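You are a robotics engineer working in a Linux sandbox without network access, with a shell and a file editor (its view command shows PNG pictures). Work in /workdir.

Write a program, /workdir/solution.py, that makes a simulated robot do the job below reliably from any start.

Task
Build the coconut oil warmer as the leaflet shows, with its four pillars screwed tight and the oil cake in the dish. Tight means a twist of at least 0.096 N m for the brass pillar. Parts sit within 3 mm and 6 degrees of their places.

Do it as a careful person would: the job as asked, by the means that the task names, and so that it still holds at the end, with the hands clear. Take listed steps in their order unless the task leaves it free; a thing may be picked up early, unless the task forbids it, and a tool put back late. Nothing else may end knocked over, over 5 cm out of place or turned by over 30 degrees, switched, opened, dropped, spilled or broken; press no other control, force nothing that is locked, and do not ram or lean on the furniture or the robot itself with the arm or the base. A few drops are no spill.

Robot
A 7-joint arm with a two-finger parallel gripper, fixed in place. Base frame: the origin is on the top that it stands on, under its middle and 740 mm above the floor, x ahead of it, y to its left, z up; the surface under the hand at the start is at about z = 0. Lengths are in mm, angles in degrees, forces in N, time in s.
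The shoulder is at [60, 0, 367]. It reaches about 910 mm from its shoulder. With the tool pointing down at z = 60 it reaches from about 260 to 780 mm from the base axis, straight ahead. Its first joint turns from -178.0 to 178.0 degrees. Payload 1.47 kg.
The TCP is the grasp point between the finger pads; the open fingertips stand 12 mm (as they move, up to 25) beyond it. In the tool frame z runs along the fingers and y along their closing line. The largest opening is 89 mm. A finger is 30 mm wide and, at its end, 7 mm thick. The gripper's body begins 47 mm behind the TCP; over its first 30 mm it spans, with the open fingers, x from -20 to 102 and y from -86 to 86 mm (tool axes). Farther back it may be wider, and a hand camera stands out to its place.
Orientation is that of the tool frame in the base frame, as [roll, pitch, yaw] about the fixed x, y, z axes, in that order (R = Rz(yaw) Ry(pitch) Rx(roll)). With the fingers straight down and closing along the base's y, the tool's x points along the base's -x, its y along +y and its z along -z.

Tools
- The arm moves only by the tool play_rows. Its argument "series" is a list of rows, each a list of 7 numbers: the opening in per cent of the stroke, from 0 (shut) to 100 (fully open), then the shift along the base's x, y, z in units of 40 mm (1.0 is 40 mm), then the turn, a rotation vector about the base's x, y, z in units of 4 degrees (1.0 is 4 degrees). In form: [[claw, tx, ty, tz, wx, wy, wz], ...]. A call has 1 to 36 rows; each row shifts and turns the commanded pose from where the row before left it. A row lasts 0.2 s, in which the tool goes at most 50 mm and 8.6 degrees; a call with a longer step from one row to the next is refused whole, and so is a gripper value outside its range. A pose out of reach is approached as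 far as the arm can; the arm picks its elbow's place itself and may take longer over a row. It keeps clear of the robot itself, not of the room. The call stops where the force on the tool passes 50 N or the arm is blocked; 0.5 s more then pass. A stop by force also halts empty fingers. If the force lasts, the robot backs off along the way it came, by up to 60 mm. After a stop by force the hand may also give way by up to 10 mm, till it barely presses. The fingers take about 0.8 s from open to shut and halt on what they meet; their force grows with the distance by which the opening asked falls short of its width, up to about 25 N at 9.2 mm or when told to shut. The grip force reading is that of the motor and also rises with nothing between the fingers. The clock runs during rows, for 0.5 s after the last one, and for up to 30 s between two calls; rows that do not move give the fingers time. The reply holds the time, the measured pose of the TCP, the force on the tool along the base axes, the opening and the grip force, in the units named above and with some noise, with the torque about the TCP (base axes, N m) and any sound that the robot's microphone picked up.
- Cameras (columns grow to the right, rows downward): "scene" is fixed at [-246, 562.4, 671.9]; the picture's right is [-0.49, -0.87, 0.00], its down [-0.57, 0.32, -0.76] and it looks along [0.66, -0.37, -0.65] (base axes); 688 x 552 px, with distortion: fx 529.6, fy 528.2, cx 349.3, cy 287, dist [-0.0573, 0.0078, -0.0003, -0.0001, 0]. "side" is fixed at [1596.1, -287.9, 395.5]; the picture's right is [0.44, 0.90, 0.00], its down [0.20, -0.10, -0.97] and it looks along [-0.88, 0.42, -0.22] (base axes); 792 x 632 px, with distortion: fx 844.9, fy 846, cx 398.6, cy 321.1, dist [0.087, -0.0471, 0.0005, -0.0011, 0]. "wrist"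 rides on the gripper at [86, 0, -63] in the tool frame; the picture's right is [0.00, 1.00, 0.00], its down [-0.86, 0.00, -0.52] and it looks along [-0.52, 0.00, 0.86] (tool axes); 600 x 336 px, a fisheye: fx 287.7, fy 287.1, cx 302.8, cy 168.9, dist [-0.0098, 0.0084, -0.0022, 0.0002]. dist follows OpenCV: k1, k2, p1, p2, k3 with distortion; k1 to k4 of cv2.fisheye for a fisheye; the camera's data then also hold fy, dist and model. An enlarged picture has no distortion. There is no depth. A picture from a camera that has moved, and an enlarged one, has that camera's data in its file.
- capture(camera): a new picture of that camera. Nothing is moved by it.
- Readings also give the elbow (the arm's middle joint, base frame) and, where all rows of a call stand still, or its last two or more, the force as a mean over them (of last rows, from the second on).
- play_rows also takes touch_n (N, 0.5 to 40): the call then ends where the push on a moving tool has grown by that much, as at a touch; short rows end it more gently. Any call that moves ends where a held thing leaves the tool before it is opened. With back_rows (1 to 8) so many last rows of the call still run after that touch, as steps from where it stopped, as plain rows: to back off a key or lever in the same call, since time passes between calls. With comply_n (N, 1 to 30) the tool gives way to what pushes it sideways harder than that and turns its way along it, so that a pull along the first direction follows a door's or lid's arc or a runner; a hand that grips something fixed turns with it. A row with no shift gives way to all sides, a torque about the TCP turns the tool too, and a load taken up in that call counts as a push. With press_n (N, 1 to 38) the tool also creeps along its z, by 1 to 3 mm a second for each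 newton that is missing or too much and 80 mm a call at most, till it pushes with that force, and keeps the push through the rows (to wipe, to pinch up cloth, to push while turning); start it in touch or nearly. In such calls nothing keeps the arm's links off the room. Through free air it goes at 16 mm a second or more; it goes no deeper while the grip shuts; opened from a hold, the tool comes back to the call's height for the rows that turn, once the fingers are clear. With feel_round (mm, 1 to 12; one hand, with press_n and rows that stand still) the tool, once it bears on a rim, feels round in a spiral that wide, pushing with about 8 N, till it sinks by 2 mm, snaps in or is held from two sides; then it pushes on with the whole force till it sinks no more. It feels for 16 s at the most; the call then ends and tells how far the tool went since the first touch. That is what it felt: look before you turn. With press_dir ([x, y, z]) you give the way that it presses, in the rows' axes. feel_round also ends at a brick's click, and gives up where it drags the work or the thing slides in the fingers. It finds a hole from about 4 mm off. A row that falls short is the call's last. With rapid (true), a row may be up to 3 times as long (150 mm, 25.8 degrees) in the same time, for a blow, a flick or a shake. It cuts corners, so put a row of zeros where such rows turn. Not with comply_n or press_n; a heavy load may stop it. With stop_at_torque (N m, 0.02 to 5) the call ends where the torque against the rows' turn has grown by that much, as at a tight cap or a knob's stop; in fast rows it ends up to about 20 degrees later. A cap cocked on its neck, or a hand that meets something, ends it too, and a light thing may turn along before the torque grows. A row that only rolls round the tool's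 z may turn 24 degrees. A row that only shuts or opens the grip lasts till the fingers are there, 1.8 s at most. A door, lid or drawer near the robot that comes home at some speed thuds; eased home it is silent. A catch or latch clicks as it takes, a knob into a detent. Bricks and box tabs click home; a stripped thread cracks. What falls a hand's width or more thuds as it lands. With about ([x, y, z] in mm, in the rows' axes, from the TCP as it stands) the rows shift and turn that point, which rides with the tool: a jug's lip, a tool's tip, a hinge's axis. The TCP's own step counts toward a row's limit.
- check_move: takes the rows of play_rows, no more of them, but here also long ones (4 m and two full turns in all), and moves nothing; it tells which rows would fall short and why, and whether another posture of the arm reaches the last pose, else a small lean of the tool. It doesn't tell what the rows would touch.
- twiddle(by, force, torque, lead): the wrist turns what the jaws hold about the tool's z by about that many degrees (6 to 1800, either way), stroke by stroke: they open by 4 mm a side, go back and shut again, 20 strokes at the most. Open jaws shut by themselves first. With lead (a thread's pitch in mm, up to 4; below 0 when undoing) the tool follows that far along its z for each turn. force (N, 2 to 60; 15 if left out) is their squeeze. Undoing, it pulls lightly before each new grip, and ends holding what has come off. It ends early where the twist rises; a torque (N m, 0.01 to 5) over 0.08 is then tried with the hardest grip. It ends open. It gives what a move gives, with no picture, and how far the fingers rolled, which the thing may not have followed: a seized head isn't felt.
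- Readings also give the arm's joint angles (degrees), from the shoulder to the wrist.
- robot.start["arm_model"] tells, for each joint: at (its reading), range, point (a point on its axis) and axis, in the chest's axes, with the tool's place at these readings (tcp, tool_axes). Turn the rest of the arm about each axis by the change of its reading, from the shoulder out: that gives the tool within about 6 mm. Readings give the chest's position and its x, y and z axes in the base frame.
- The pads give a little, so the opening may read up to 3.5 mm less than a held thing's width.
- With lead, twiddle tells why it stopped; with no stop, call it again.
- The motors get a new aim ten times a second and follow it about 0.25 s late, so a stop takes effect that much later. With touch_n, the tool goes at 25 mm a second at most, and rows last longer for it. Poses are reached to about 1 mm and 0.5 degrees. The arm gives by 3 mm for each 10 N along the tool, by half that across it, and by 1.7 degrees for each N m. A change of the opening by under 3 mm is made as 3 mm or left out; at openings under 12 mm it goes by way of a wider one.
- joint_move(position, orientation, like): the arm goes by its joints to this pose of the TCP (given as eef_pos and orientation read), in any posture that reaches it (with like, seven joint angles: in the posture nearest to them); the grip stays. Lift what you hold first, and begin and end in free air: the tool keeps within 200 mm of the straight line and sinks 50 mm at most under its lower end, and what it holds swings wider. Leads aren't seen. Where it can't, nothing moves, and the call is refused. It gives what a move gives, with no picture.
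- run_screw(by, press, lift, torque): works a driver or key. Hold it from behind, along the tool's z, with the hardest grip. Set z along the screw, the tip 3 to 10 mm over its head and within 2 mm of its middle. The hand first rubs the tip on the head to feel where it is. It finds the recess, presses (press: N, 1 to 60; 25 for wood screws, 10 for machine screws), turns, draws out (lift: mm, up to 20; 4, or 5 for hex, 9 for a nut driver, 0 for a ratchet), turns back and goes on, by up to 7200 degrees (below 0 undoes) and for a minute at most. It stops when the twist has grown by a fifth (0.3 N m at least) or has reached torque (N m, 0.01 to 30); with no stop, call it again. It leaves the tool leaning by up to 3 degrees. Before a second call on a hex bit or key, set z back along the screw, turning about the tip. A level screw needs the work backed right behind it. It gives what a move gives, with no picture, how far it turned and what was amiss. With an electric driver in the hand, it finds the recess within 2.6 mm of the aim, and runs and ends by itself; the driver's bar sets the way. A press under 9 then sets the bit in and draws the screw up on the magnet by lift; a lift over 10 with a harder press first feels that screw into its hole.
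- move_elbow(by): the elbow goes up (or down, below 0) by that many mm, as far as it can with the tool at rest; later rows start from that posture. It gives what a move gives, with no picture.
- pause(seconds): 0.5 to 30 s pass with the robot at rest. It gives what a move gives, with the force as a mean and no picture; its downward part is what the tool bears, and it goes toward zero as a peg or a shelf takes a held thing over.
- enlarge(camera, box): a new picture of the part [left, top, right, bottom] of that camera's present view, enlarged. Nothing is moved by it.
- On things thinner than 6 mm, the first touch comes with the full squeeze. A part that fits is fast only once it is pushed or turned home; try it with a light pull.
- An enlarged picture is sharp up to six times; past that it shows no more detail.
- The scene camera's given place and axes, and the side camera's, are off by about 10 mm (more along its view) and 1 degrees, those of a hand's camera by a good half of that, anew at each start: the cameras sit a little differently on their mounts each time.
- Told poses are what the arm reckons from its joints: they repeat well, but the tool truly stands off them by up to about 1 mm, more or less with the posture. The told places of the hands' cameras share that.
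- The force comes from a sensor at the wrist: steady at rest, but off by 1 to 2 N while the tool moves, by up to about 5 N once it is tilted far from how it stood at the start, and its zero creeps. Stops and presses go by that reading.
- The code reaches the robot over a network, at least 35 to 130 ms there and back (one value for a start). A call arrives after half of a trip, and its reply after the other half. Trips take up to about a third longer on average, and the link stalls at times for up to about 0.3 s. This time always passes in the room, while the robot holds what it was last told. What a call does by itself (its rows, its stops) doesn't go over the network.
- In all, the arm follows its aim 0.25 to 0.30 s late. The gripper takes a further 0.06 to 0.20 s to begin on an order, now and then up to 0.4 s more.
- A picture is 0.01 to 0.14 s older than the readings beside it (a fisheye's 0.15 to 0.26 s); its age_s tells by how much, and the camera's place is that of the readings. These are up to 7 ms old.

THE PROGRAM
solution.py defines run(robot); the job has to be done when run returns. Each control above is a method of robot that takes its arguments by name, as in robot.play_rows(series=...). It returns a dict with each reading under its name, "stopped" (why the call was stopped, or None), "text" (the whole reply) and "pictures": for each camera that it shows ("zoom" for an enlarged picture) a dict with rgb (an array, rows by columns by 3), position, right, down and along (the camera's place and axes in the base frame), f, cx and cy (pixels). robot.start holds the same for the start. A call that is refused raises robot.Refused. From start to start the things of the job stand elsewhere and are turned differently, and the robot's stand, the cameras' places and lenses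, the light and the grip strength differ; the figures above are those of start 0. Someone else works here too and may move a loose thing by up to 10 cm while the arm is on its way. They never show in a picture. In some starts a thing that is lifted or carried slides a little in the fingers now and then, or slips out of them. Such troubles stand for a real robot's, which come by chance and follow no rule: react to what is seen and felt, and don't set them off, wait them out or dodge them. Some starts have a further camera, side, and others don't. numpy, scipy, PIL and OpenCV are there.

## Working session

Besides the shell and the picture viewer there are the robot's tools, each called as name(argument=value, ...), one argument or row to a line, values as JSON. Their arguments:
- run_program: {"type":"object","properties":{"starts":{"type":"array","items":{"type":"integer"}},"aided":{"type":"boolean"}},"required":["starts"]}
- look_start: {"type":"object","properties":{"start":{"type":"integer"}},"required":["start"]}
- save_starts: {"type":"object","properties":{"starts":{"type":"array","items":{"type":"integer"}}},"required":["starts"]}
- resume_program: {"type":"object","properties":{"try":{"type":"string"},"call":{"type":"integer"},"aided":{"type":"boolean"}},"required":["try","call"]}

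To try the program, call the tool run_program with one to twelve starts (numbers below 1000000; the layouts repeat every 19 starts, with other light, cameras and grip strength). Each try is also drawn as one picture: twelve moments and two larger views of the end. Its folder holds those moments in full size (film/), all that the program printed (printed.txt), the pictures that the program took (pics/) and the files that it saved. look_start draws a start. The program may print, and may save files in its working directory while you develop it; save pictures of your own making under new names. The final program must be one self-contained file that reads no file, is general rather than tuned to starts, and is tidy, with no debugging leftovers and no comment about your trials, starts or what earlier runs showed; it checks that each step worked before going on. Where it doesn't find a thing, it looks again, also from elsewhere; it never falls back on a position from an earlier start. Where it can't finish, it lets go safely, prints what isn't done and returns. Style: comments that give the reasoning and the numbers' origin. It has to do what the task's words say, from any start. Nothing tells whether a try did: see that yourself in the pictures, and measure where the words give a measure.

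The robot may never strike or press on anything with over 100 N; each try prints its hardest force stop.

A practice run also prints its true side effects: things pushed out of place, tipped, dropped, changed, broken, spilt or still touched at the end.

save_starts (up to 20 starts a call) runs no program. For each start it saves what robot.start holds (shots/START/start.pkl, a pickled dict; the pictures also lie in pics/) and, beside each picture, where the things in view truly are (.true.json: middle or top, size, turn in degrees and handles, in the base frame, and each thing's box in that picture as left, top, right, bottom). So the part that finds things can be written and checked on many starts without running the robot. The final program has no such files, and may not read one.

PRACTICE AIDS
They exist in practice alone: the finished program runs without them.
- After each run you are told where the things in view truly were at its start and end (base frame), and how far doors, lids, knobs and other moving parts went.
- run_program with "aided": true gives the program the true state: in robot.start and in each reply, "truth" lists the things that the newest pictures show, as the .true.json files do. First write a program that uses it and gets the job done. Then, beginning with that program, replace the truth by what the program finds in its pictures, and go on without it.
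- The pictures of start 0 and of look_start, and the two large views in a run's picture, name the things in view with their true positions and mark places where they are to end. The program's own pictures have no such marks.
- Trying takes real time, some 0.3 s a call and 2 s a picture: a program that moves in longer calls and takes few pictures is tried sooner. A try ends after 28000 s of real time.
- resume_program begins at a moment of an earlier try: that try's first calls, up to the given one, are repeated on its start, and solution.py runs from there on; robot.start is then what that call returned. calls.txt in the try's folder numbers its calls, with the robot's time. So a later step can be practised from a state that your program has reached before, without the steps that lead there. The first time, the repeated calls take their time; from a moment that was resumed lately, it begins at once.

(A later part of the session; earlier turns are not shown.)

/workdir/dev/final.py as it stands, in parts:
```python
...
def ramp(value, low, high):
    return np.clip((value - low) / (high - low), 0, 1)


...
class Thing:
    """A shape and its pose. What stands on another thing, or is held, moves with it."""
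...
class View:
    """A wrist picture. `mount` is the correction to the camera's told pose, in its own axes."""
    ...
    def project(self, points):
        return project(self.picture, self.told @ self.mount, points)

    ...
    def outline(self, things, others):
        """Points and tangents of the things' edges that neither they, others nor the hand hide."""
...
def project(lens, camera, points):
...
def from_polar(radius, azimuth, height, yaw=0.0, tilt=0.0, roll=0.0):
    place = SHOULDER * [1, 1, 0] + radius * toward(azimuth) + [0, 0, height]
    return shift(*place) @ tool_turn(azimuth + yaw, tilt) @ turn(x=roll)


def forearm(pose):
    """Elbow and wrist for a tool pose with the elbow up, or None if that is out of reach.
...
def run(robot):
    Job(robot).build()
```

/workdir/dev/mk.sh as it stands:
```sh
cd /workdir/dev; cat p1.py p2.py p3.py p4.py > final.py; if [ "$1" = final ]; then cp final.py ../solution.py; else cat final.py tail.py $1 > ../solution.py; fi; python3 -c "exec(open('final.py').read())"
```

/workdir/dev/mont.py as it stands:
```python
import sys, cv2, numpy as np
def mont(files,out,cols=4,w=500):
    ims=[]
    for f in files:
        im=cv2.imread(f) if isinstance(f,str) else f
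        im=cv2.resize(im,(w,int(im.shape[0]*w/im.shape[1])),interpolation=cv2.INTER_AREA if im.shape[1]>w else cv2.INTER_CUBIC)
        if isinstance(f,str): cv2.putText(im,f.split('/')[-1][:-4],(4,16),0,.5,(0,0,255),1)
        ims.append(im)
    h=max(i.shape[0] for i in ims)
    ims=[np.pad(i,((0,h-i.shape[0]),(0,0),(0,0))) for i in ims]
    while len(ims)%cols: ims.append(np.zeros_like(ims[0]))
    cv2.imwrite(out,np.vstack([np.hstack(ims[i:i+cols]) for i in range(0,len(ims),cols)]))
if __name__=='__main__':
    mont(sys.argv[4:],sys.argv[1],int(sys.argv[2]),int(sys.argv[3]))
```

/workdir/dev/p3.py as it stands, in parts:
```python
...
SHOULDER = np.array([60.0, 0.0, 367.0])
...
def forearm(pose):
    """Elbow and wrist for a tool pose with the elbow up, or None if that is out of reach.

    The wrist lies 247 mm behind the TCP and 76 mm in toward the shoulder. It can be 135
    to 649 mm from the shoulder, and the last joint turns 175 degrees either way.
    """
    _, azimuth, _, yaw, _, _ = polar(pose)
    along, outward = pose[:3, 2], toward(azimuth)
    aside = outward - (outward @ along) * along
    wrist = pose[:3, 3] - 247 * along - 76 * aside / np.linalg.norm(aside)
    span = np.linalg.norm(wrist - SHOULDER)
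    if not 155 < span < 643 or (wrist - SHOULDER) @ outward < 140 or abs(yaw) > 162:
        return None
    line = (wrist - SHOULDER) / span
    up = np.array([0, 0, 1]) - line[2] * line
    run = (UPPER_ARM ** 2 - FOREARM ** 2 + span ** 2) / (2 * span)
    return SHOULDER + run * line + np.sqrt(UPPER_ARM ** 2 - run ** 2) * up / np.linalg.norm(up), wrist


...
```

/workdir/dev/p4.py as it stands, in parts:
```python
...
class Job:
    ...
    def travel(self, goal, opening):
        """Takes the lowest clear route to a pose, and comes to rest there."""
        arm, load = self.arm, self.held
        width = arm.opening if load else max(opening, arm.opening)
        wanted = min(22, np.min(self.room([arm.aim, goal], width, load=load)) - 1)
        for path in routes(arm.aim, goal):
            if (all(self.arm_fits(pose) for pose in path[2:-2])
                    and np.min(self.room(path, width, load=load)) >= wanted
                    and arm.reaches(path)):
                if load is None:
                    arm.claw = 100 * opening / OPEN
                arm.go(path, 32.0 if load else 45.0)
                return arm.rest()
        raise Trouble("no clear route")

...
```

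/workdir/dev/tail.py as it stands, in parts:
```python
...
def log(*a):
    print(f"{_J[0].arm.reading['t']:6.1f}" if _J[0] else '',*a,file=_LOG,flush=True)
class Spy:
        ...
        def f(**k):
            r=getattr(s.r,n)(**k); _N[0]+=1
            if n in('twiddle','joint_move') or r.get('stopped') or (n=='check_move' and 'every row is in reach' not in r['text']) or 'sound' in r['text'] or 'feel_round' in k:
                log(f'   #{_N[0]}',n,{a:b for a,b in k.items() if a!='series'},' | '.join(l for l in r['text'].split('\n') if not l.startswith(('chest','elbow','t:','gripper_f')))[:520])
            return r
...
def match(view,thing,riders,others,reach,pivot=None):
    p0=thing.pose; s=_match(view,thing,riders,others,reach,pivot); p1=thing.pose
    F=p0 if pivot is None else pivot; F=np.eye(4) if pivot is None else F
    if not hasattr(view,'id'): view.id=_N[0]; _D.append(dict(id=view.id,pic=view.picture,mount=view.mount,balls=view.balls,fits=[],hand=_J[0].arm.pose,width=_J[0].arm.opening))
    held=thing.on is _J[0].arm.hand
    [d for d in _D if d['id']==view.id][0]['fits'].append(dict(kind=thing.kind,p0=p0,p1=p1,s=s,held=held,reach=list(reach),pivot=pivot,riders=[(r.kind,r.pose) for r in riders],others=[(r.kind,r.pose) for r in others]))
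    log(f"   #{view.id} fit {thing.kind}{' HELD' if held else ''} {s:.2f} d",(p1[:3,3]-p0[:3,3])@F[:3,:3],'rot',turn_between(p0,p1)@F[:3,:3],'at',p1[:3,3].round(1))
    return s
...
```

run_program(
  starts=[0,5,12],
)

```text
start 0: the program ran to its end; ended at 9 s after 4 calls; force stops 0; side effects: none; picture: runs/008_start0/film.png
truly, at the start (base frame, mm): slate base middle [425.0, 219.0, 23.0], turned -92.0 degrees; candle cup middle [275.0, 182.0, 7.0], turned 93.0 degrees; tealight middle [553.0, 68.0, 9.0], turned 138.0 degrees; glass chimney middle [842.0, 289.0, 28.0], turned 140.0 degrees; top plate middle [632.0, 302.0, 16.0], turned 3.0 degrees; teal dish middle [268.0, -6.0, 21.0], turned 129.0 degrees; coconut oil cake middle [43.0, 372.0, 9.0], turned -141.0 degrees; teal lid middle [707.0, 434.0, 15.0], turned -36.0 degrees; round brush middle [180.0, 341.0, 69.0], turned 19.0 degrees; oil dipper middle [233.0, 359.0, 63.0], turned 19.0 degrees; brass pillar middle [144.0, 270.0, 50.0], turned 19.0 degrees; brass pillar middle [197.0, 288.0, 50.0], turned 19.0 degrees; brass pillar middle [251.0, 306.0, 50.0], turned 19.0 degrees; brass pillar middle [127.0, 323.0, 50.0], turned 19.0 degrees; plate rest middle [632.0, 302.0, 6.0], turned 3.0 degrees; leaflet middle [336.0, 528.0, 133.0], turned 2.0 degrees
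truly, at the end (base frame, mm): slate base middle [425.0, 219.0, 23.0], turned -92.0 degrees; candle cup middle [275.0, 182.0, 7.0], turned 93.0 degrees; tealight middle [553.0, 68.0, 9.0], turned 138.0 degrees; glass chimney middle [842.0, 289.0, 28.0], turned 140.0 degrees; top plate middle [632.0, 302.0, 16.0], turned 3.0 degrees; teal dish middle [268.0, -6.0, 21.0], turned 129.0 degrees; coconut oil cake middle [43.0, 372.0, 9.0], turned -141.0 degrees; teal lid middle [707.0, 434.0, 15.0], turned -36.0 degrees; round brush middle [180.0, 341.0, 69.0], turned 19.0 degrees; oil dipper middle [233.0, 359.0, 63.0], turned 19.0 degrees; brass pillar middle [144.0, 270.0, 50.0], turned 19.0 degrees; brass pillar middle [197.0, 288.0, 50.0], turned 19.0 degrees; brass pillar middle [251.0, 306.0, 50.0], turned 19.0 degrees; brass pillar middle [127.0, 323.0, 50.0], turned 19.0 degrees
Traceback (most recent call last):
  File "solution.py", line 1200, in f
    r=getattr(s.r,n)(**k); _N[0]+=1
Refused: the rows must be a list of 1 to 36 entries
sim 9.1 real 9

start 5: the program ran to its end; ended at 9 s after 4 calls; force stops 0; side effects: none; picture: runs/008_start5/film.png
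truly, at the start (base frame, mm): slate base middle [515.0, 311.0, 23.0], turned -92.0 degrees; candle cup middle [543.0, 102.0, 7.0], turned 104.0 degrees; tealight middle [870.0, 24.0, 9.0], turned -137.0 degrees; glass chimney middle [661.0, 303.0, 28.0], turned -162.0 degrees; top plate middle [807.0, 292.0, 16.0], turned 24.0 degrees; teal dish middle [204.0, -13.0, 21.0], turned -13.0 degrees; coconut oil cake middle [303.0, 359.0, 9.0], turned -167.0 degrees; teal lid middle [697.0, 51.0, 15.0], turned -69.0 degrees; round brush middle [292.0, 233.0, 69.0], turned -4.0 degrees; oil dipper middle [348.0, 229.0, 63.0], turned -4.0 degrees; brass pillar middle [232.0, 181.0, 50.0], turned -4.0 degrees; brass pillar middle [288.0, 177.0, 50.0], turned -4.0 degrees; brass pillar middle [344.0, 173.0, 50.0], turned -4.0 degrees; brass pillar middle [236.0, 237.0, 50.0], turned -4.0 degrees; parts block middle [290.0, 205.0, 11.0], turned -4.0 degrees; leaflet middle [446.0, 594.0, 133.0], turned 1.0 degrees
truly, at the end (base frame, mm): slate base middle [515.0, 311.0, 23.0], turned -92.0 degrees; candle cup middle [543.0, 102.0, 7.0], turned 104.0 degrees; tealight middle [870.0, 24.0, 9.0], turned -137.0 degrees; glass chimney middle [661.0, 303.0, 28.0], turned -162.0 degrees; top plate middle [807.0, 292.0, 16.0], turned 24.0 degrees; teal dish middle [204.0, -13.0, 21.0], turned -13.0 degrees; coconut oil cake middle [303.0, 359.0, 9.0], turned -167.0 degrees; teal lid middle [697.0, 51.0, 15.0], turned -69.0 degrees; round brush middle [292.0, 233.0, 69.0], turned -4.0 degrees; oil dipper middle [348.0, 229.0, 63.0], turned -4.0 degrees; brass pillar middle [232.0, 181.0, 50.0], turned -4.0 degrees; brass pillar middle [288.0, 177.0, 50.0], turned -4.0 degrees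; brass pillar middle [344.0, 173.0, 50.0], turned -4.0 degrees; brass pillar middle [236.0, 237.0, 50.0], turned -4.0 degrees; parts block middle [290.0, 205.0, 11.0], turned -4.0 degrees
Traceback (most recent call last):
  File "solution.py", line 1200, in f
    r=getattr(s.r,n)(**k); _N[0]+=1
Refused: the rows must be a list of 1 to 36 entries
sim 8.3 real 8

start 12: the program ran to its end; ended at 8 s after 4 calls; force stops 0; side effects: none; picture: runs/008_start12/film.png
truly, at the start (base frame, mm): slate base middle [542.0, 63.0, 23.0], turned 87.0 degrees; candle cup middle [445.0, 383.0, 7.0], turned 173.0 degrees; tealight middle [149.0, 256.0, 9.0], turned 74.0 degrees; glass chimney middle [285.0, 323.0, 28.0], turned 156.0 degrees; top plate middle [305.0, 66.0, 16.0], turned 159.0 degrees; teal dish middle [868.0, 36.0, 21.0], turned 147.0 degrees; coconut oil cake middle [630.0, 360.0, 9.0], turned 145.0 degrees; teal lid middle [384.0, 233.0, 15.0], turned 171.0 degrees; round brush middle [752.0, 199.0, 69.0], turned -173.0 degrees; oil dipper middle [696.0, 192.0, 63.0], turned -173.0 degrees; brass pillar middle [800.0, 261.0, 50.0], turned -173.0 degrees; brass pillar middle [745.0, 254.0, 50.0], turned -173.0 degrees; brass pillar middle [689.0, 247.0, 50.0], turned -173.0 degrees; brass pillar middle [807.0, 205.0, 50.0], turned -173.0 degrees
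truly, at the end (base frame, mm): slate base middle [542.0, 63.0, 23.0], turned 87.0 degrees; candle cup middle [445.0, 383.0, 7.0], turned 173.0 degrees; tealight middle [149.0, 256.0, 9.0], turned 74.0 degrees; glass chimney middle [285.0, 323.0, 28.0], turned 156.0 degrees; top plate middle [305.0, 66.0, 16.0], turned 159.0 degrees; teal dish middle [868.0, 36.0, 21.0], turned 147.0 degrees; coconut oil cake middle [630.0, 360.0, 9.0], turned 145.0 degrees; teal lid middle [384.0, 233.0, 15.0], turned 171.0 degrees; round brush middle [752.0, 199.0, 69.0], turned -173.0 degrees; oil dipper middle [696.0, 192.0, 63.0], turned -173.0 degrees; brass pillar middle [800.0, 261.0, 50.0], turned -173.0 degrees; brass pillar middle [745.0, 254.0, 50.0], turned -173.0 degrees; brass pillar middle [689.0, 247.0, 50.0], turned -173.0 degrees; brass pillar middle [807.0, 205.0, 50.0], turned -173.0 degrees; plate rest middle [305.0, 66.0, 6.0], turned 159.0 degrees
Traceback (most recent call last):
  File "solution.py", line 1200, in f
    r=getattr(s.r,n)(**k); _N[0]+=1
Refused: the rows must be a list of 1 to 36 entries
sim 8.2 real 8
```

```bash
cd /workdir/dev; sed -i 's/and arm.reaches(path)):/and arm.reaches(path[2::2])):/' p4.py; sh mk.sh; wc -l p?.py tail.py
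```

```text
  261 p1.py
  292 p2.py
  177 p3.py
  457 p4.py
   52 tail.py
 1239 total
```

run_program(
  starts=[0],
)

```text
start 0: the program ran to its end; ended at 39 s after 28 calls; force stops 0; side effects: none; picture: runs/009_start0/film.png
truly, at the start (base frame, mm): slate base middle [425.0, 219.0, 23.0], turned -92.0 degrees; candle cup middle [275.0, 182.0, 7.0], turned 93.0 degrees; tealight middle [553.0, 68.0, 9.0], turned 138.0 degrees; glass chimney middle [842.0, 289.0, 28.0], turned 140.0 degrees; top plate middle [632.0, 302.0, 16.0], turned 3.0 degrees; teal dish middle [268.0, -6.0, 21.0], turned 129.0 degrees; coconut oil cake middle [43.0, 372.0, 9.0], turned -141.0 degrees; teal lid middle [707.0, 434.0, 15.0], turned -36.0 degrees; round brush middle [180.0, 341.0, 69.0], turned 19.0 degrees; oil dipper middle [233.0, 359.0, 63.0], turned 19.0 degrees; brass pillar middle [144.0, 270.0, 50.0], turned 19.0 degrees; brass pillar middle [197.0, 288.0, 50.0], turned 19.0 degrees; brass pillar middle [251.0, 306.0, 50.0], turned 19.0 degrees; brass pillar middle [127.0, 323.0, 50.0], turned 19.0 degrees; plate rest middle [632.0, 302.0, 6.0], turned 3.0 degrees; leaflet middle [336.0, 528.0, 133.0], turned 2.0 degrees
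truly, at the end (base frame, mm): slate base middle [425.0, 219.0, 23.0], turned -92.0 degrees; candle cup middle [275.0, 182.0, 7.0], turned 93.0 degrees; tealight middle [553.0, 68.0, 9.0], turned 138.0 degrees; glass chimney middle [842.0, 289.0, 28.0], turned 140.0 degrees; top plate middle [632.0, 302.0, 16.0], turned 3.0 degrees; teal dish middle [268.0, -6.0, 21.0], turned 129.0 degrees; coconut oil cake middle [43.0, 372.0, 9.0], turned -141.0 degrees; teal lid middle [707.0, 434.0, 15.0], turned -36.0 degrees; round brush middle [180.0, 341.0, 69.0], turned 19.0 degrees; oil dipper middle [233.0, 359.0, 63.0], turned 19.0 degrees; brass pillar middle [144.0, 270.0, 50.0], turned 19.0 degrees; brass pillar middle [197.0, 288.0, 50.0], turned 19.0 degrees; brass pillar middle [251.0, 306.0, 50.0], turned 19.0 degrees; brass pillar middle [127.0, 323.0, 50.0], turned 19.0 degrees; plate rest middle [632.0, 302.0, 6.0], turned 3.0 degrees; parts block middle [189.0, 314.0, 11.0], turned 19.0 degrees
Traceback (most recent call last):
  File "solution.py", line 1218, in g
    try: r=f(self,*a,**k)
           ~^^^^^^^^^^^^^
  File "solution.py", line 980, in survey
    self.travel(lookout, OPEN)
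    ~~~~~~~~~~~^^^^^^^^^^^^^^^
  File "solution.py", line 920, in travel
    raise Trouble("no clear route")
<run_path>.Trouble: no clear route
sim 39.1 real 47
```

```bash
cd /workdir; head -30 runs/009_start0/log.txt | cut -c1-400; cd dev; python3 - <<'E'
exec(open('final.py').read())
for r in (230,260,300,560,600):
  for z in (380,420):
    p=from_polar(r,0,z,tilt=31); print(r,z,forearm(p))
E
```

```text
   7.7    #3 joint_move {'position': [421.47380829806866, 171.27955486423693, 400.0], 'like': [np.float64(25.353311192573795), -10, 0, 105, 0, 85, 0], 'orientation': [180.0, 0.0, 25.353311192573795]} eef_pos: [421.3, 171.0, 399.9] | orientation: [179.8, -0.2, 25.4] | wrist_force: [0.2, -0.1, 0.1] | torque: [0.01, 0.03, 0.0] | width: 88.8 | joint angles: [24.7, -15.5, 0.6, 121.0, 0.0, 74.3, -0.1]
   9.1 #3 unfold -> None [400.  25. 400.   0.   0.  -0.] w88.8 q[ 25 -16   1 121   0  74   0] (7s)
  12.8    #8 fit slate 0.24 d [-1.86 -0.71  0.  ] rot [ 0.    0.   -2.68] at [423.1 214.3   0. ]
  12.8    #8 fit slate 0.31 d [3.8  2.93 9.15] rot [-0.37 -2.45  0.1 ] at [426.9 217.2   9.2]
  12.8    #8 fit slate 0.79 d [-1.24 -0.34  0.  ] rot [ 0.    0.   -2.59] at [423.8 214.7   0. ]
  12.8    #8 fit slate 0.92 d [0.87 0.34 2.74] rot [-0.17  0.47 -0.06] at [424.6 215.    2.7]
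  39.1    #28 fit slate 0.67 d [ 3.93 -2.64  0.  ] rot [ 0.    0.   -0.16] at [428.6 212.4   0. ]
  39.1    #28 fit slate 0.93 d [-0.08  1.88  2.88] rot [-0.4   0.1   0.25] at [428.5 214.2   2.9]
  39.1    #28 fit slate 0.75 d [ 2.49 -0.91  0.  ] rot [0.   0.   0.04] at [427.1 214.1   0. ]
  39.1    #28 fit slate 0.94 d [ 0.31 -0.41  2.09] rot [-0.23  0.22  0.  ] at [427.4 213.7   2.1]
  39.1    #28 fit slate 0.69 d [ 2.3  -1.07  0.  ] rot [0.   0.   0.11] at [426.9 213.9   0. ]
  39.1    #28 fit slate 0.97 d [1.06 0.63 2.61] rot [-0.29  0.2  -0.05] at [428.  214.6   2.6]
  39.1    #28 fit slate 0.54 d [-5.24  2.59  0.  ] rot [ 0.   0.  -0.1] at [419.4 217.6   0. ]
  39.1    #28 fit slate 0.94 d [0.08 0.08 2.49] rot [0.24 0.28 0.18] at [419.5 217.7   2.5]
  39.1    #28 fit slate 0.67 d [3.51 8.23 0.  ] rot [0.   0.   0.06] at [428.1 223.2   0. ]
  39.1    #28 fit slate 0.95 d [-1.29  0.53  2.76] rot [ 0.06 -0.32  0.02] at [426.9 223.8   2.8]
  39.1    #28 fit slate 0.94 d [ 0.05 -0.05  0.  ] rot [0.   0.   0.01] at [424.7 218.9   0. ]
  39.1    #28 fit slate 0.93 d [-0.02 -0.06 -0.17] rot [-0.06  0.14 -0.01] at [424.7 218.8  -0.2]
  39.1    #28 fit slate 0.94 d [0.   0.07 0.  ] rot [ 0.    0.   -0.03] at [424.6 219.    0. ]
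  39.1    #28 fit slate 0.94 d [-0.06  0.02 -0.15] rot [ 0.1   0.13 -0.02] at [424.6 219.   -0.1]
  39.1    #28 fit slate 0.97 d [-0.   -0.13  0.  ] rot [ 0.    0.   -0.02] at [424.6 218.8   0. ]
  39.1    #28 fit slate 0.97 d [-0.04 -0.   -0.03] rot [ 0.05  0.17 -0.  ] at [424.6 218.8  -0. ]
  39.1    #28 fit slate 0.93 d [0.04 0.07 0.  ] rot [ 0.    0.   -0.01] at [424.7 219.    0. ]
  39.1    #28 fit slate 0.94 d [-0.01  0.02 -0.15] rot [ 0.07 -0.02 -0.01] at [424.7 219.   -0.1]
  39.1    #28 fit slate 0.95 d [-0.14  0.02  0.  ] rot [0.   0.   0.01] at [424.5 218.9   0. ]
  39.1    #28 fit slate 0.95 d [-0.04  0.01  0.11] rot [-0.07 -0.   -0.02] at [424.5 218.9   0.1]
  39.1 #28 calibrate -> None [-4.71  0.18  2.83] [ 0.2  -0.06 -0.45] (39s)
  39.1 #28 survey TROUBLE no clear route
  39.1 Traceback (most recent call last):
  File "solution.py", line 1235, in run
230 380 None
230 420 None
260 380 None
260 420 None
300 380 None
300 420 None
560 380 (array([9.41635354e+01, 2.29122776e-15, 6.62733229e+02]), array([4.27640881e+02, 2.46563765e-14, 5.52577430e+02]))
560 420 (array([8.37288213e+01, 1.59140831e-15, 6.63752815e+02]), array([4.27640881e+02, 2.46563765e-14, 5.92577430e+02]))
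600 380 (array([1.31973818e+02, 4.35337482e-15, 6.55868585e+02]), array([4.67640881e+02, 2.46563765e-14, 5.52577430e+02]))
600 420 (array([1.22596691e+02, 3.78619429e-15, 6.58044574e+02]), array([4.67640881e+02, 2.46563765e-14, 5.92577430e+02]))
```

```bash
cd /workdir/dev; python3 - <<'E'
s=open('p3.py').read()
s=s.replace("""    if not 155 < span < 643 or (wrist - SHOULDER) @ outward < 140 or abs(yaw) > 162:
        return None""","""    off_base = 140 - 115 * ramp(wrist[2], 450, 570)
    if not 155 < span < 643 or (wrist - SHOULDER) @ outward < off_base or abs(yaw) > 162:
        return None""")
open('p3.py','w').write(s)
s=open('tail.py').read()
s=s.replace("""    log(f"   #{view.id} fit""","""    if reach[0] not in (24,) and not (reach[2]==14): log(f"   #{view.id} fit""")
open('tail.py','w').write(s)
E
sh mk.sh
```

```text
(no output)
```

run_program(
  starts=[0],
)

```text
start 0: the program ran to its end; ended at 734 s after 293 calls; force stops 0; side effects: warmer tealight is still touched; picture: runs/010_start0/film.png
truly, at the start (base frame, mm): slate base middle [425.0, 219.0, 23.0], turned -92.0 degrees; candle cup middle [275.0, 182.0, 7.0], turned 93.0 degrees; tealight middle [553.0, 68.0, 9.0], turned 138.0 degrees; glass chimney middle [842.0, 289.0, 28.0], turned 140.0 degrees; top plate middle [632.0, 302.0, 16.0], turned 3.0 degrees; teal dish middle [268.0, -6.0, 21.0], turned 129.0 degrees; coconut oil cake middle [43.0, 372.0, 9.0], turned -141.0 degrees; teal lid middle [707.0, 434.0, 15.0], turned -36.0 degrees; round brush middle [180.0, 341.0, 69.0], turned 19.0 degrees; oil dipper middle [233.0, 359.0, 63.0], turned 19.0 degrees; brass pillar middle [144.0, 270.0, 50.0], turned 19.0 degrees; brass pillar middle [197.0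, 288.0, 50.0], turned 19.0 degrees; brass pillar middle [251.0, 306.0, 50.0], turned 19.0 degrees; brass pillar middle [127.0, 323.0, 50.0], turned 19.0 degrees; plate rest middle [632.0, 302.0, 6.0], turned 3.0 degrees; leaflet middle [336.0, 528.0, 133.0], turned 2.0 degrees
truly, at the end (base frame, mm): slate base middle [424.0, 218.0, 23.0], turned -92.0 degrees; candle cup middle [426.0, 246.0, 27.0], turned 61.0 degrees; tealight middle [429.0, 245.0, 43.0], turned 137.0 degrees; glass chimney middle [842.0, 289.0, 28.0], turned 140.0 degrees; top plate middle [632.0, 302.0, 16.0], turned 3.0 degrees; teal dish middle [268.0, -6.0, 21.0], turned 129.0 degrees; coconut oil cake middle [43.0, 372.0, 9.0], turned -141.0 degrees; teal lid middle [707.0, 434.0, 15.0], turned -36.0 degrees; round brush middle [180.0, 341.0, 69.0], turned 19.0 degrees; oil dipper middle [233.0, 359.0, 63.0], turned 19.0 degrees; brass pillar middle [470.0, 199.0, 65.0], turned -40.0 degrees; brass pillar middle [378.0, 202.0, 65.0], turned -23.0 degrees; brass pillar middle [381.0, 294.0, 65.0], turned -32.0 degrees; brass pillar middle [473.0, 291.0, 65.0], turned 4.0 degrees; plate rest middle [632.0, 302.0, 6.0], turned 3.0 degrees; parts block middle [189.0, 314.0, 11.0], turned 19.0 degrees
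Traceback (most recent call last):
  File "solution.py", line 1219, in g
    try: r=f(self,*a,**k)
           ~^^^^^^^^^^^^^
  File "solution.py", line 1084, in lower
    arm.go([shift(z=above) @ goal], 3.0, touch_n=5)
    ~~~~~~^^^^^^^^^^^^^^^^^^^^^^^^^^^^^^^^^^^^^^^^^
  File "solution.py", line 690, in go
    raise Trouble(f"a move was stopped: {stopped}")
<run_path>.Trouble: a move was stopped: stopped in row 3: the force on the tool changed by as much as was asked; the commanded pose now lies on the row's line, as far along as the tool got
sim 733.6 real 1071
```

```bash
cd /workdir; sed -n '4,200p' runs/010_start0/log.txt | grep -v "^ *File\|^ *[~^]" | sed 's/ | joint angles: [^|]*//; s/ | orientation: [^|]*//' | cut -c1-330 | head -130
```

```text
  12.6    #8 fit slate 0.92 d [ 1.57 -1.94  0.  ] rot [ 0.   0.  -2.7] at [426.6 213.1   0. ]
  39.0 #28 calibrate -> None [-4.53  0.32  2.89] [ 0.24 -0.08 -0.49] (38s)
  48.9    #33 fit rack 0.77 d [-2.31 -0.64  0.  ] rot [0.   0.   0.65] at [187.7 314.4   0. ]
  48.9    #33 fit rack 0.47 d [-2.3  -0.57  0.  ] rot [0.   0.   0.68] at [187.7 314.4   0. ]
  48.9    #34 fit cup 0.96 d [-1.06 -3.35  0.  ] rot [0. 0. 0.] at [273.9 181.6   0. ]
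  48.9    #34 fit chimney 0.33 d [-2.08 -0.57  0.  ] rot [0. 0. 0.] at [272.9 184.4   0. ]
  48.9    #35 fit dish 0.96 d [-2.38 -0.49  0.  ] rot [0. 0. 0.] at [267.6  -5.5   0. ]
  48.9    #35 fit lid 0.56 d [-7.04 -9.06  0.  ] rot [0. 0. 0.] at [263.  -14.1   0. ]
  48.9    #36 fit tealight 0.85 d [-2.49 -1.73  0.  ] rot [0. 0. 0.] at [552.5  68.3   0. ]
  48.9    #36 fit cake 0.62 d [-3.55  0.26  0.  ] rot [0. 0. 0.] at [551.5  70.3   0. ]
  48.9    #37 fit tealight 0.37 d [-4.16 -2.28  0.  ] rot [0. 0. 0.] at [ 40.8 372.7   0. ]
  48.9    #37 fit cake 0.97 d [-2.6  -2.79  0.  ] rot [0. 0. 0.] at [ 42.4 372.2   0. ]
  54.8    #42 fit plate 0.92 d [ 1.22 -2.07  0.  ] rot [ 0.    0.   -2.52] at [631.2 302.9  12. ]
  54.8    #43 fit cup 0.26 d [-4.04 -5.55  0.  ] rot [0. 0. 0.] at [841.  284.5   0. ]
  54.8    #43 fit chimney 0.80 d [-3.46 -0.87  0.  ] rot [0. 0. 0.] at [841.5 289.1   0. ]
  54.8    #44 fit dish 0.55 d [ -8.15 -12.42   0.  ] rot [0. 0. 0.] at [696.9 422.6   0. ]
  54.8    #44 fit lid 0.97 d [ 1.   -0.78  0.  ] rot [0. 0. 0.] at [706.  434.2   0. ]
  54.8 #44 survey -> None {'slate': (425, 219, -92), 'plate': (631, 303, 3), 'rack': (188, 314, 19), 'cup': (274, 182, 0), 'chimney': (842, 289, 0), 'dish': (268, -5, 0), 'lid': (706, 434, 0), 'tealight': (553, 68, 0), 'cake': (42, 372, 0), 'leaflet': (340, 430, 3), 'stand': (0, 0, 0), 'brush': (179, 341, 19), 'dipper': (232, 35
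  54.8 #45 choose_grasp pillar -> (70, 0, 34)  (3s)
  65.0    #49 fit rack 0.78 d [0.41 0.23 0.  ] rot [ 0.  0. -0.] at [188.1 314.6   0. ]
  75.0    #58 fit pillar HELD 0.89 d [0.81 1.5  1.58] rot [-0.45  1.46  0.  ] at [144.2 270.4   3.6]
  76.9 #59 pick pillar -> None [283.  73. 116.  15.  -0.   0.] w18.0 q[  9 -12  72 165  33  22 -38] (25s)
  76.9 #60 choose_seating pillar -> (np.float64(50.44906575419904), np.float64(0.0))  (1s)
  82.6    #64 fit pillar HELD 0.90 d [-0.01  1.41  1.28] rot [-0.41  0.58  0.  ] at [468.8 198.4  92.3]
  82.6    #65 fit slate 0.84 d [ 0.03 -0.18  0.  ] rot [ 0.    0.   -0.01] at [424.8 218.8   0. ]
  88.1    #70 play_rows {'touch_n': 4} eef_pos: [470.3, 199.0, 105.1]| wrist_force: [0.7, -0.4, -3.1] | torque: [0.14, 0.01, 0.0] | width: 18.0| joints allow a turn about the tool's z of: [220.0, -220.0] | stopped in row 8: the force on the tool changed by as much as was asked; the commanded pose now lies on the row's line, as f
  90.3 #70 lower pillar -> True off [-0.05  0.2   0.7 ] lean 0.4 F [0.7, -0.4, -3.1] (10s)
  91.3 #71 place pillar -> True [456.  26. 105.   2.  -0.   0.] w27.1 q[-15  28  39 130 -33  32  22] (23s)
  98.9    #78 fit slate 0.94 d [-0.18 -0.06  0.  ] rot [0.   0.   0.04] at [424.6 218.8   0. ]
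 106.7    #85 twiddle {'by': 1800, 'force': 15, 'torque': 0.16, 'lead': 1} eef_pos: [470.9, 198.7, 100.7]| wrist_force: [0.1, -0.3, 0.1] | mean force: [-0.05, -0.41, 0.16] | torque: [0.05, 0.0, 0.0] | width: 28.1| fingers rolled: 1090.0 | strokes: 7
 169.3    #86 twiddle {'by': 1800, 'force': 15, 'torque': 0.16, 'lead': 1} eef_pos: [470.6, 198.2, 99.0]| wrist_force: [-0.1, -0.3, -0.2] | mean force: [-0.25, -0.26, 0.01] | torque: [0.05, -0.01, 0.01] | width: 28.3| fingers rolled: 308.0 | strokes: 4 | stopped: the twist at the wrist rose to the torque asked for
 208.2    #90 fit slate 0.91 d [0.39 0.1  0.  ] rot [ 0.    0.   -0.12] at [425.  218.9   0. ]
 208.2    #91 fit pillar 0.94 d [-0.21  0.92  0.  ] rot [ 0.  0. -0.] at [470. 200.  19.]
 208.2 #91 mount_part pillar -> None  (208s)
 208.2 #92 choose_grasp pillar -> (60, 0, 34)  (2s)
 216.6    #96 fit rack 0.77 d [ 0.05 -0.08  0.  ] rot [ 0.    0.   -0.05] at [188.1 314.5   0. ]
 226.6    #105 fit pillar HELD 0.88 d [-0.72  1.28  1.67] rot [-0.26  0.87  0.  ] at [196.5 286.8   3.4]
 228.6 #106 pick pillar -> None [318.  65. 116.  14.  -0.   0.] w18.0 q[ 75   0 -10 160   1  20 -15] (32s)
 228.6 #107 choose_seating pillar -> (np.float64(60.10314759510817), np.float64(0.0))  (1s)
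 233.0    #111 fit pillar HELD 0.88 d [-0.4   1.36  1.21] rot [-0.37  0.61 -0.  ] at [376.8 201.6  92.1]
 233.0    #112 fit slate 0.91 d [-0.18 -0.03  0.  ] rot [0.   0.   0.01] at [424.8 218.8   0. ]
 238.5    #117 play_rows {'touch_n': 4} eef_pos: [377.8, 202.3, 105.2]| wrist_force: [0.8, -0.3, -2.7] | torque: [0.01, -0.02, 0.0] | width: 17.6| joints allow a turn about the tool's z of: [220.0, -180.0] | stopped in row 8: the force on the tool changed by as much as was asked; the commanded pose now lies on the row's line, as
 240.8 #117 lower pillar -> True off [-0.16  0.14  0.6 ] lean 0.3 F [0.8, -0.3, -2.7] (11s)
 241.8 #118 place pillar -> True [377.  32. 105.  -4.  -0.   0.] w27.1 q[ 56  12 -22 148  13  22  -5] (23s)
 248.9    #125 fit slate 0.91 d [-0.52  0.19  0.  ] rot [ 0.    0.   -0.18] at [424.3 219.    0. ]
 254.5    #129 twiddle {'by': 1800, 'force': 15, 'torque': 0.16, 'lead': 1} eef_pos: [377.9, 202.7, 100.8]| wrist_force: [-0.2, 0.1, -0.1] | mean force: [0.0, -0.23, 0.08] | torque: [-0.02, -0.03, 0.0] | width: 28.1| fingers rolled: 1100.0 | strokes: 7
 317.1    #130 twiddle {'by': 1800, 'force': 15, 'torque': 0.16, 'lead': 1} eef_pos: [378.2, 202.6, 98.8]| wrist_force: [-0.3, -0.2, 0.4] | mean force: [-0.14, -0.18, 0.16] | torque: [0.03, -0.04, 0.0] | width: 28.1| fingers rolled: 308.0 | strokes: 4 | stopped: the twist at the wrist rose to the torque asked for
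 356.5    #134 fit slate 0.84 d [-0.08 -0.19  0.  ] rot [ 0.    0.   -0.02] at [424.2 218.8   0. ]
 356.5    #135 fit pillar 0.95 d [-0.09  0.7   0.  ] rot [ 0.  0. -0.] at [377.4 203.5  19. ]
 356.5 #135 mount_part pillar -> None  (217s)
 356.5 #136 choose_grasp pillar -> (70, 0, 34)  (1s)
 365.0    #140 fit rack 0.74 d [-0.29  0.17  0.  ] rot [0.   0.   0.12] at [187.9 314.7   0. ]
 372.8    #146 fit pillar HELD 0.84 d [0.4  1.08 1.52] rot [-0.06  1.42 -0.  ] at [250.  306.    3.7]
 374.7 #147 pick pillar -> None [360.  58. 116.  31.  -0.   0.] w18.0 q[100   9 -40 151  15  23 -41] (24s)
 374.7 #148 choose_seating pillar -> (np.float64(60.02571325597857), np.float64(0.0))  (0s)
 379.2    #152 fit pillar HELD 0.91 d [-0.58  1.03  1.37] rot [-0.03  0.49  0.  ] at [380.2 293.9  92.1]
 379.2    #153 fit slate 0.83 d [-0.03  0.    0.  ] rot [0.   0.   0.12] at [424.2 218.8   0. ]
 387.1    #161 play_rows {'touch_n': 4} eef_pos: [381.9, 294.7, 105.4]| wrist_force: [0.7, 0.1, -2.2] | torque: [0.06, 0.03, 0.0] | width: 18.0| joints allow a turn about the tool's z of: [210.0, -220.0] | stopped in row 7: the force on the tool changed by as much as was asked; the commanded pose now lies on the row's line, as f
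 389.1 #161 lower pillar -> True off [0.32 0.06 1.  ] lean 0.1 F [0.7, 0.1, -2.2] (15s)
 390.1 #162 place pillar -> True [436.  42. 105.  -5.  -0.   0.] w27.1 q[ 86  25 -40 134  34  31 -20] (26s)
 397.8    #169 fit slate 0.87 d [-0.31 -0.21  0.  ] rot [0.   0.   0.19] at [423.9 218.6   0. ]
 403.1    #173 twiddle {'by': 1800, 'force': 15, 'torque': 0.16, 'lead': 1} eef_pos: [381.2, 293.8, 101.7]| wrist_force: [0.1, -0.2, 0.1] | mean force: [-0.2, -0.03, 0.18] | torque: [0.02, 0.02, -0.01] | width: 28.1| fingers rolled: 1080.0 | strokes: 7
 464.9    #174 twiddle {'by': 1800, 'force': 15, 'torque': 0.16, 'lead': 1} eef_pos: [381.5, 293.8, 100.2]| wrist_force: [0.5, 0.0, 0.1] | mean force: [0.26, 0.17, 0.16] | torque: [-0.01, 0.07, -0.01] | width: 28.1| fingers rolled: 308.0 | strokes: 4 | stopped: the twist at the wrist rose to the torque asked for
 504.4    #178 fit slate 0.78 d [-0.07  0.11  0.  ] rot [ 0.    0.   -0.06] at [423.8 218.7   0. ]
 504.4    #179 fit pillar 0.96 d [-0.18  0.71  0.  ] rot [0. 0. 0.] at [380.5 295.2  19. ]
 504.4 #179 mount_part pillar -> None  (213s)
 504.4 #180 choose_grasp pillar -> (40, 0, 34)  (2s)
 512.5    #184 fit rack 0.67 d [ 0.08 -0.2   0.  ] rot [ 0.    0.   -0.07] at [187.9 314.5   0. ]
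 520.1    #190 fit pillar HELD 0.85 d [-0.59  1.29  1.45] rot [-0.2   0.66  0.  ] at [125.3 321.4   3.4]
 522.0 #191 pick pillar -> None [330.  78. 116. -20.  -0.  -0.] w18.0 q[ 90   2 -11 158   1  20  19] (22s)
 522.0 #192 choose_seating pillar -> (np.float64(90.05700233080333), np.float64(0.0))  (1s)
 528.3    #196 fit pillar HELD 0.92 d [-0.41  1.18  1.69] rot [-0.1  1.   0. ] at [471.8 289.7  92.5]
 528.3    #197 fit slate 0.67 d [ 0.14 -0.95  0.  ] rot [0.   0.   0.18] at [423.9 217.8   0. ]
 533.9    #202 play_rows {'touch_n': 4} eef_pos: [472.7, 290.6, 104.9]| wrist_force: [1.3, 1.8, -2.3] | torque: [0.04, 0.04, -0.01] | width: 18.0| joints allow a turn about the tool's z of: [220.0, -210.0] | stopped in row 8: the force on the tool changed by as much as was asked; the commanded pose now lies on the row's line, as
 536.1 #202 lower pillar -> True off [0.3  0.64 0.5 ] lean 0.2 F [1.3, 1.8, -2.3] (12s)
 537.1 #203 place pillar -> True [504.  35. 106.   3.   0.   0.] w27.1 q[ 63  31 -28 120  26  34 -21] (27s)
 544.7    #210 fit slate 0.75 d [-0.49  0.42  0.  ] rot [0.   0.   0.09] at [423.4 218.2   0. ]
 552.7    #217 twiddle {'by': 1800, 'force': 15, 'torque': 0.16, 'lead': 1} eef_pos: [473.3, 290.9, 101.7]| wrist_force: [0.4, -0.4, 0.2] | mean force: [-0.04, -0.26, 0.3] | torque: [0.04, 0.06, -0.01] | width: 28.1| fingers rolled: 1090.0 | strokes: 7
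 614.5    #218 twiddle {'by': 1800, 'force': 15, 'torque': 0.16, 'lead': 1} eef_pos: [473.1, 290.6, 99.7]| wrist_force: [0.2, -0.2, -0.1] | mean force: [0.11, -0.16, 0.01] | torque: [0.02, 0.03, -0.02] | width: 28.1| fingers rolled: 308.0 | strokes: 4 | stopped: the twist at the wrist rose to the torque asked for
 653.7    #222 fit slate 0.81 d [0.08 0.19 0.  ] rot [ 0.    0.   -0.12] at [423.5 218.4   0. ]
 653.7    #223 fit pillar 0.96 d [-0.19  1.02  0.  ] rot [0. 0. 0.] at [472.  291.7  19. ]
 653.7 #223 mount_part pillar -> None  (222s)
 653.7 #224 choose_grasp cup -> (40, 0, 59.4)  (2s)
 661.2    #228 fit cup 0.99 d [-0.01 -0.03  0.  ] rot [0. 0. 0.] at [273.9 181.6   0. ]
 671.9    #237 fit cup HELD 0.95 d [ 1.7   0.79 -0.58] rot [ 0.16 -0.04 -0.  ] at [274.4 181.6   0.8]
 673.9 #238 pick cup -> None [281.  40.  60.  -1.  -0.   0.] w43.2 q[ 53  11  -7 165  20   4 -14] (28s)
 673.9 #239 choose_seating cup -> (np.float64(60.10000000000002), np.float64(0.0))  (1s)
 678.9    #243 fit cup HELD 0.87 d [ 1.68  0.8  -0.57] rot [ 0.35 -0.12 -0.  ] at [424.8 246.   89.5]
 678.9    #244 fit slate 0.72 d [ 0.33 -0.01  0.  ] rot [ 0.    0.   -0.01] at [423.9 218.4   0. ]
 684.5    #249 play_rows {'touch_n': 4} eef_pos: [426.1, 246.4, 50.2]| wrist_force: [-0.1, -0.1, 0.0] | torque: [0.01, -0.02, -0.01] | width: 43.2| joints allow a turn about the tool's z of: [190.0, -250.0] | stopped in row 7: the force on the tool changed by as much as was asked; the commanded pose now lies on the row's line, a
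 686.5 #249 lower cup -> True off [ 0.85 -0.07  0.9 ] lean 0.0 F [-0.1, -0.1, 0.0] (11s)
 687.6 #250 place cup -> True [441.  34.  50. -26.  -0.  -0.] w52.4 q[ 52  30 -15 133  23  20  10] (25s)
 692.2    #254 fit slate 0.76 d [-0.16 -0.7   0.  ] rot [0. 0. 0.] at [423.7 217.7   0. ]
 692.2    #255 fit cup 0.69 d [1.84 0.21 0.  ] rot [0. 0. 0.] at [426.6 245.9  19. ]
 692.2 #255 mount_part cup -> None  (60s)
 692.2 #256 choose_grasp tealight -> (10, 0, 52.6)  (1s)
 697.3    #260 fit tealight 0.88 d [-0.42  0.36  0.  ] rot [0. 0. 0.] at [552.1  68.6   0. ]
 707.2    #269 fit tealight HELD 0.99 d [ 1.58  0.86 -0.47] rot [ 0.44  1.03 -0.  ] at [552.3  68.8   0.7]
 709.2 #270 pick tealight -> None [497.   8.  64.   2.  -0.   0.] w36.4 q[ 29  35 -20 121  25  29 -20] (22s)
 709.2 #271 choose_seating tealight -> (np.float64(30.0), np.float64(4.0))  (2s)
 715.3    #275 fit tealight HELD 1.00 d [1.64 0.76 3.38] rot [0.81 0.94 0.  ] at [426.2 246.   91.3]
 715.3    #276 fit slate 0.77 d [0.08 0.23 0.  ] rot [ 0.    0.   -0.02] at [423.8 217.9   0. ]
 715.3    #277 fit cup 0.70 d [-0.07  0.27  0.  ] rot [0. 0. 0.] at [426.6 246.4  19. ]
 721.1    #282 play_rows {'touch_n': 4} eef_pos: [426.1, 246.7, 64.7]| wrist_force: [-0.2, -0.6, 0.7] | torque: [0.03, 0.02, -0.01] | width: 36.0| joints allow a turn about the tool's z of: [190.0, -250.0] | stopped in row 7: the force on the tool changed by as much as was asked; the commanded pose now lies on the row's line, as
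 723.0 #282 lower tealight -> False off [-0.25  0.65  9.7 ] lean 0.3 F [-0.2, -0.6, 0.7] (13s)
 724.6 #284 choose_seating tealight -> (np.float64(30.0), np.float64(4.0))  (2s)
 728.4    #288 fit tealight HELD 1.00 d [1.62 0.77 3.39] rot [ 0.8   0.92 -0.  ] at [427.1 245.9  91.5]
 728.4    #289 fit slate 0.72 d [-0.07  0.39  0.  ] rot [0.   0.   0.01] at [423.7 218.3   0. ]
 728.4    #290 fit cup 0.73 d [ 1.43 -1.72  0.  ] rot [ 0.  0. -0.] at [427.9 245.   19. ]
 732.2    #293 play_rows {'touch_n': 5} eef_pos: [427.6, 245.1, 72.5]| wrist_force: [0.5, 0.2, 0.9] | torque: [-0.06, 0.05, 0.0] | width: 36.0| joints allow a turn about the tool's z of: [190.0, -240.0] | stopped in row 3: the force on the tool changed by as much as was asked; the commanded pose now lies on the row's line, as fa
 733.6 #293 lower TROUBLE a move was stopped: stopped in row 3: the force on the tool changed by as much as was asked; the commanded pose now lies on the row's line, as far along as the tool got
 733.6 #293 place TROUBLE a move was stopped: stopped in row 3: the force on the tool changed by as much as was asked; the commanded pose now lies on the row's line, as far along as the tool got
 733.6 #293 mount_part TROUBLE a move was stopped: stopped in row 3: the force on the tool changed by as much as was asked; the commanded pose now lies on the row's line, as far along as the tool got
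 733.6 Traceback (most recent call last):
    try: _run(Spy(robot))
    Job(robot).build()
    self.mount_part(part, seat)
    try: r=f(self,*a,**k)
    if self.place(part, seat):
    try: r=f(self,*a,**k)
    if self.lower(part, seat, *choice):
    try: r=f(self,*a,**k)
    arm.go([shift(z=above) @ goal], 3.0, touch_n=5)
    raise Trouble(f"a move was stopped: {stopped}")
<run_path>.Trouble: a move was stopped: stopped in row 3: the force on the tool changed by as much as was asked; the commanded pose now lies on the row's line, as far along as the tool got
```

```bash
cd /workdir/dev; cat > sh.py <<'E'
import sys,pickle,glob
exec(open('/workdir/dev/final.py').read())
from mont import mont
np.set_printoptions(precision=2,suppress=True,linewidth=170)
def load(run):
    D=pickle.load(open(glob.glob(f'/workdir/runs/{run}*')[0]+'/fits.pkl','rb')) if not run.endswith('pkl') else pickle.load(open(run,'rb'))
    return D
def vw(d):
    p=dict(d['pic']); p['rgb']=cv2.imdecode(p['rgb'],1); return View(p,d['mount'],d['balls'])
def draw(v,things,others=[],k=2):
    im=cv2.resize(v.picture['rgb'][...,::-1],None,fx=k,fy=k,interpolation=cv2.INTER_CUBIC)
    if things:
      for u in v.project(v.outline(things,others)[0]): cv2.circle(im,(int((u[0]*k+(k-1)/2)*16),int((u[1]*k+(k-1)/2)*16)),40,(255,0,255),-1,cv2.LINE_AA,4)
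    return im
TH=lambda L:[Thing(k,p) for k,p in L]
if __name__=='__main__':
    D={d['id']:d for d in load(sys.argv[1]+'/fits.pkl' if '/' in sys.argv[1] else sys.argv[1])}; ims=[]
    for i in sys.argv[4:]:
        d=D[int(i)]; f=d['fits'][-1] if d['fits'] else None
        im=draw(vw(d),[Thing(f['kind'],f['p1'])]+TH(f['riders']),TH(f['others'])) if f else draw(vw(d),[])
        cv2.putText(im,i,(10,50),0,1.6,(0,0,255),3); ims.append(im)
    mont(ims,'/workdir/v/a.png',int(sys.argv[2]),int(sys.argv[3]))
E
python3 sh.py 010_start0 4 480 64 91 243 244 255 275 276 290
```

```text
(no output)
```

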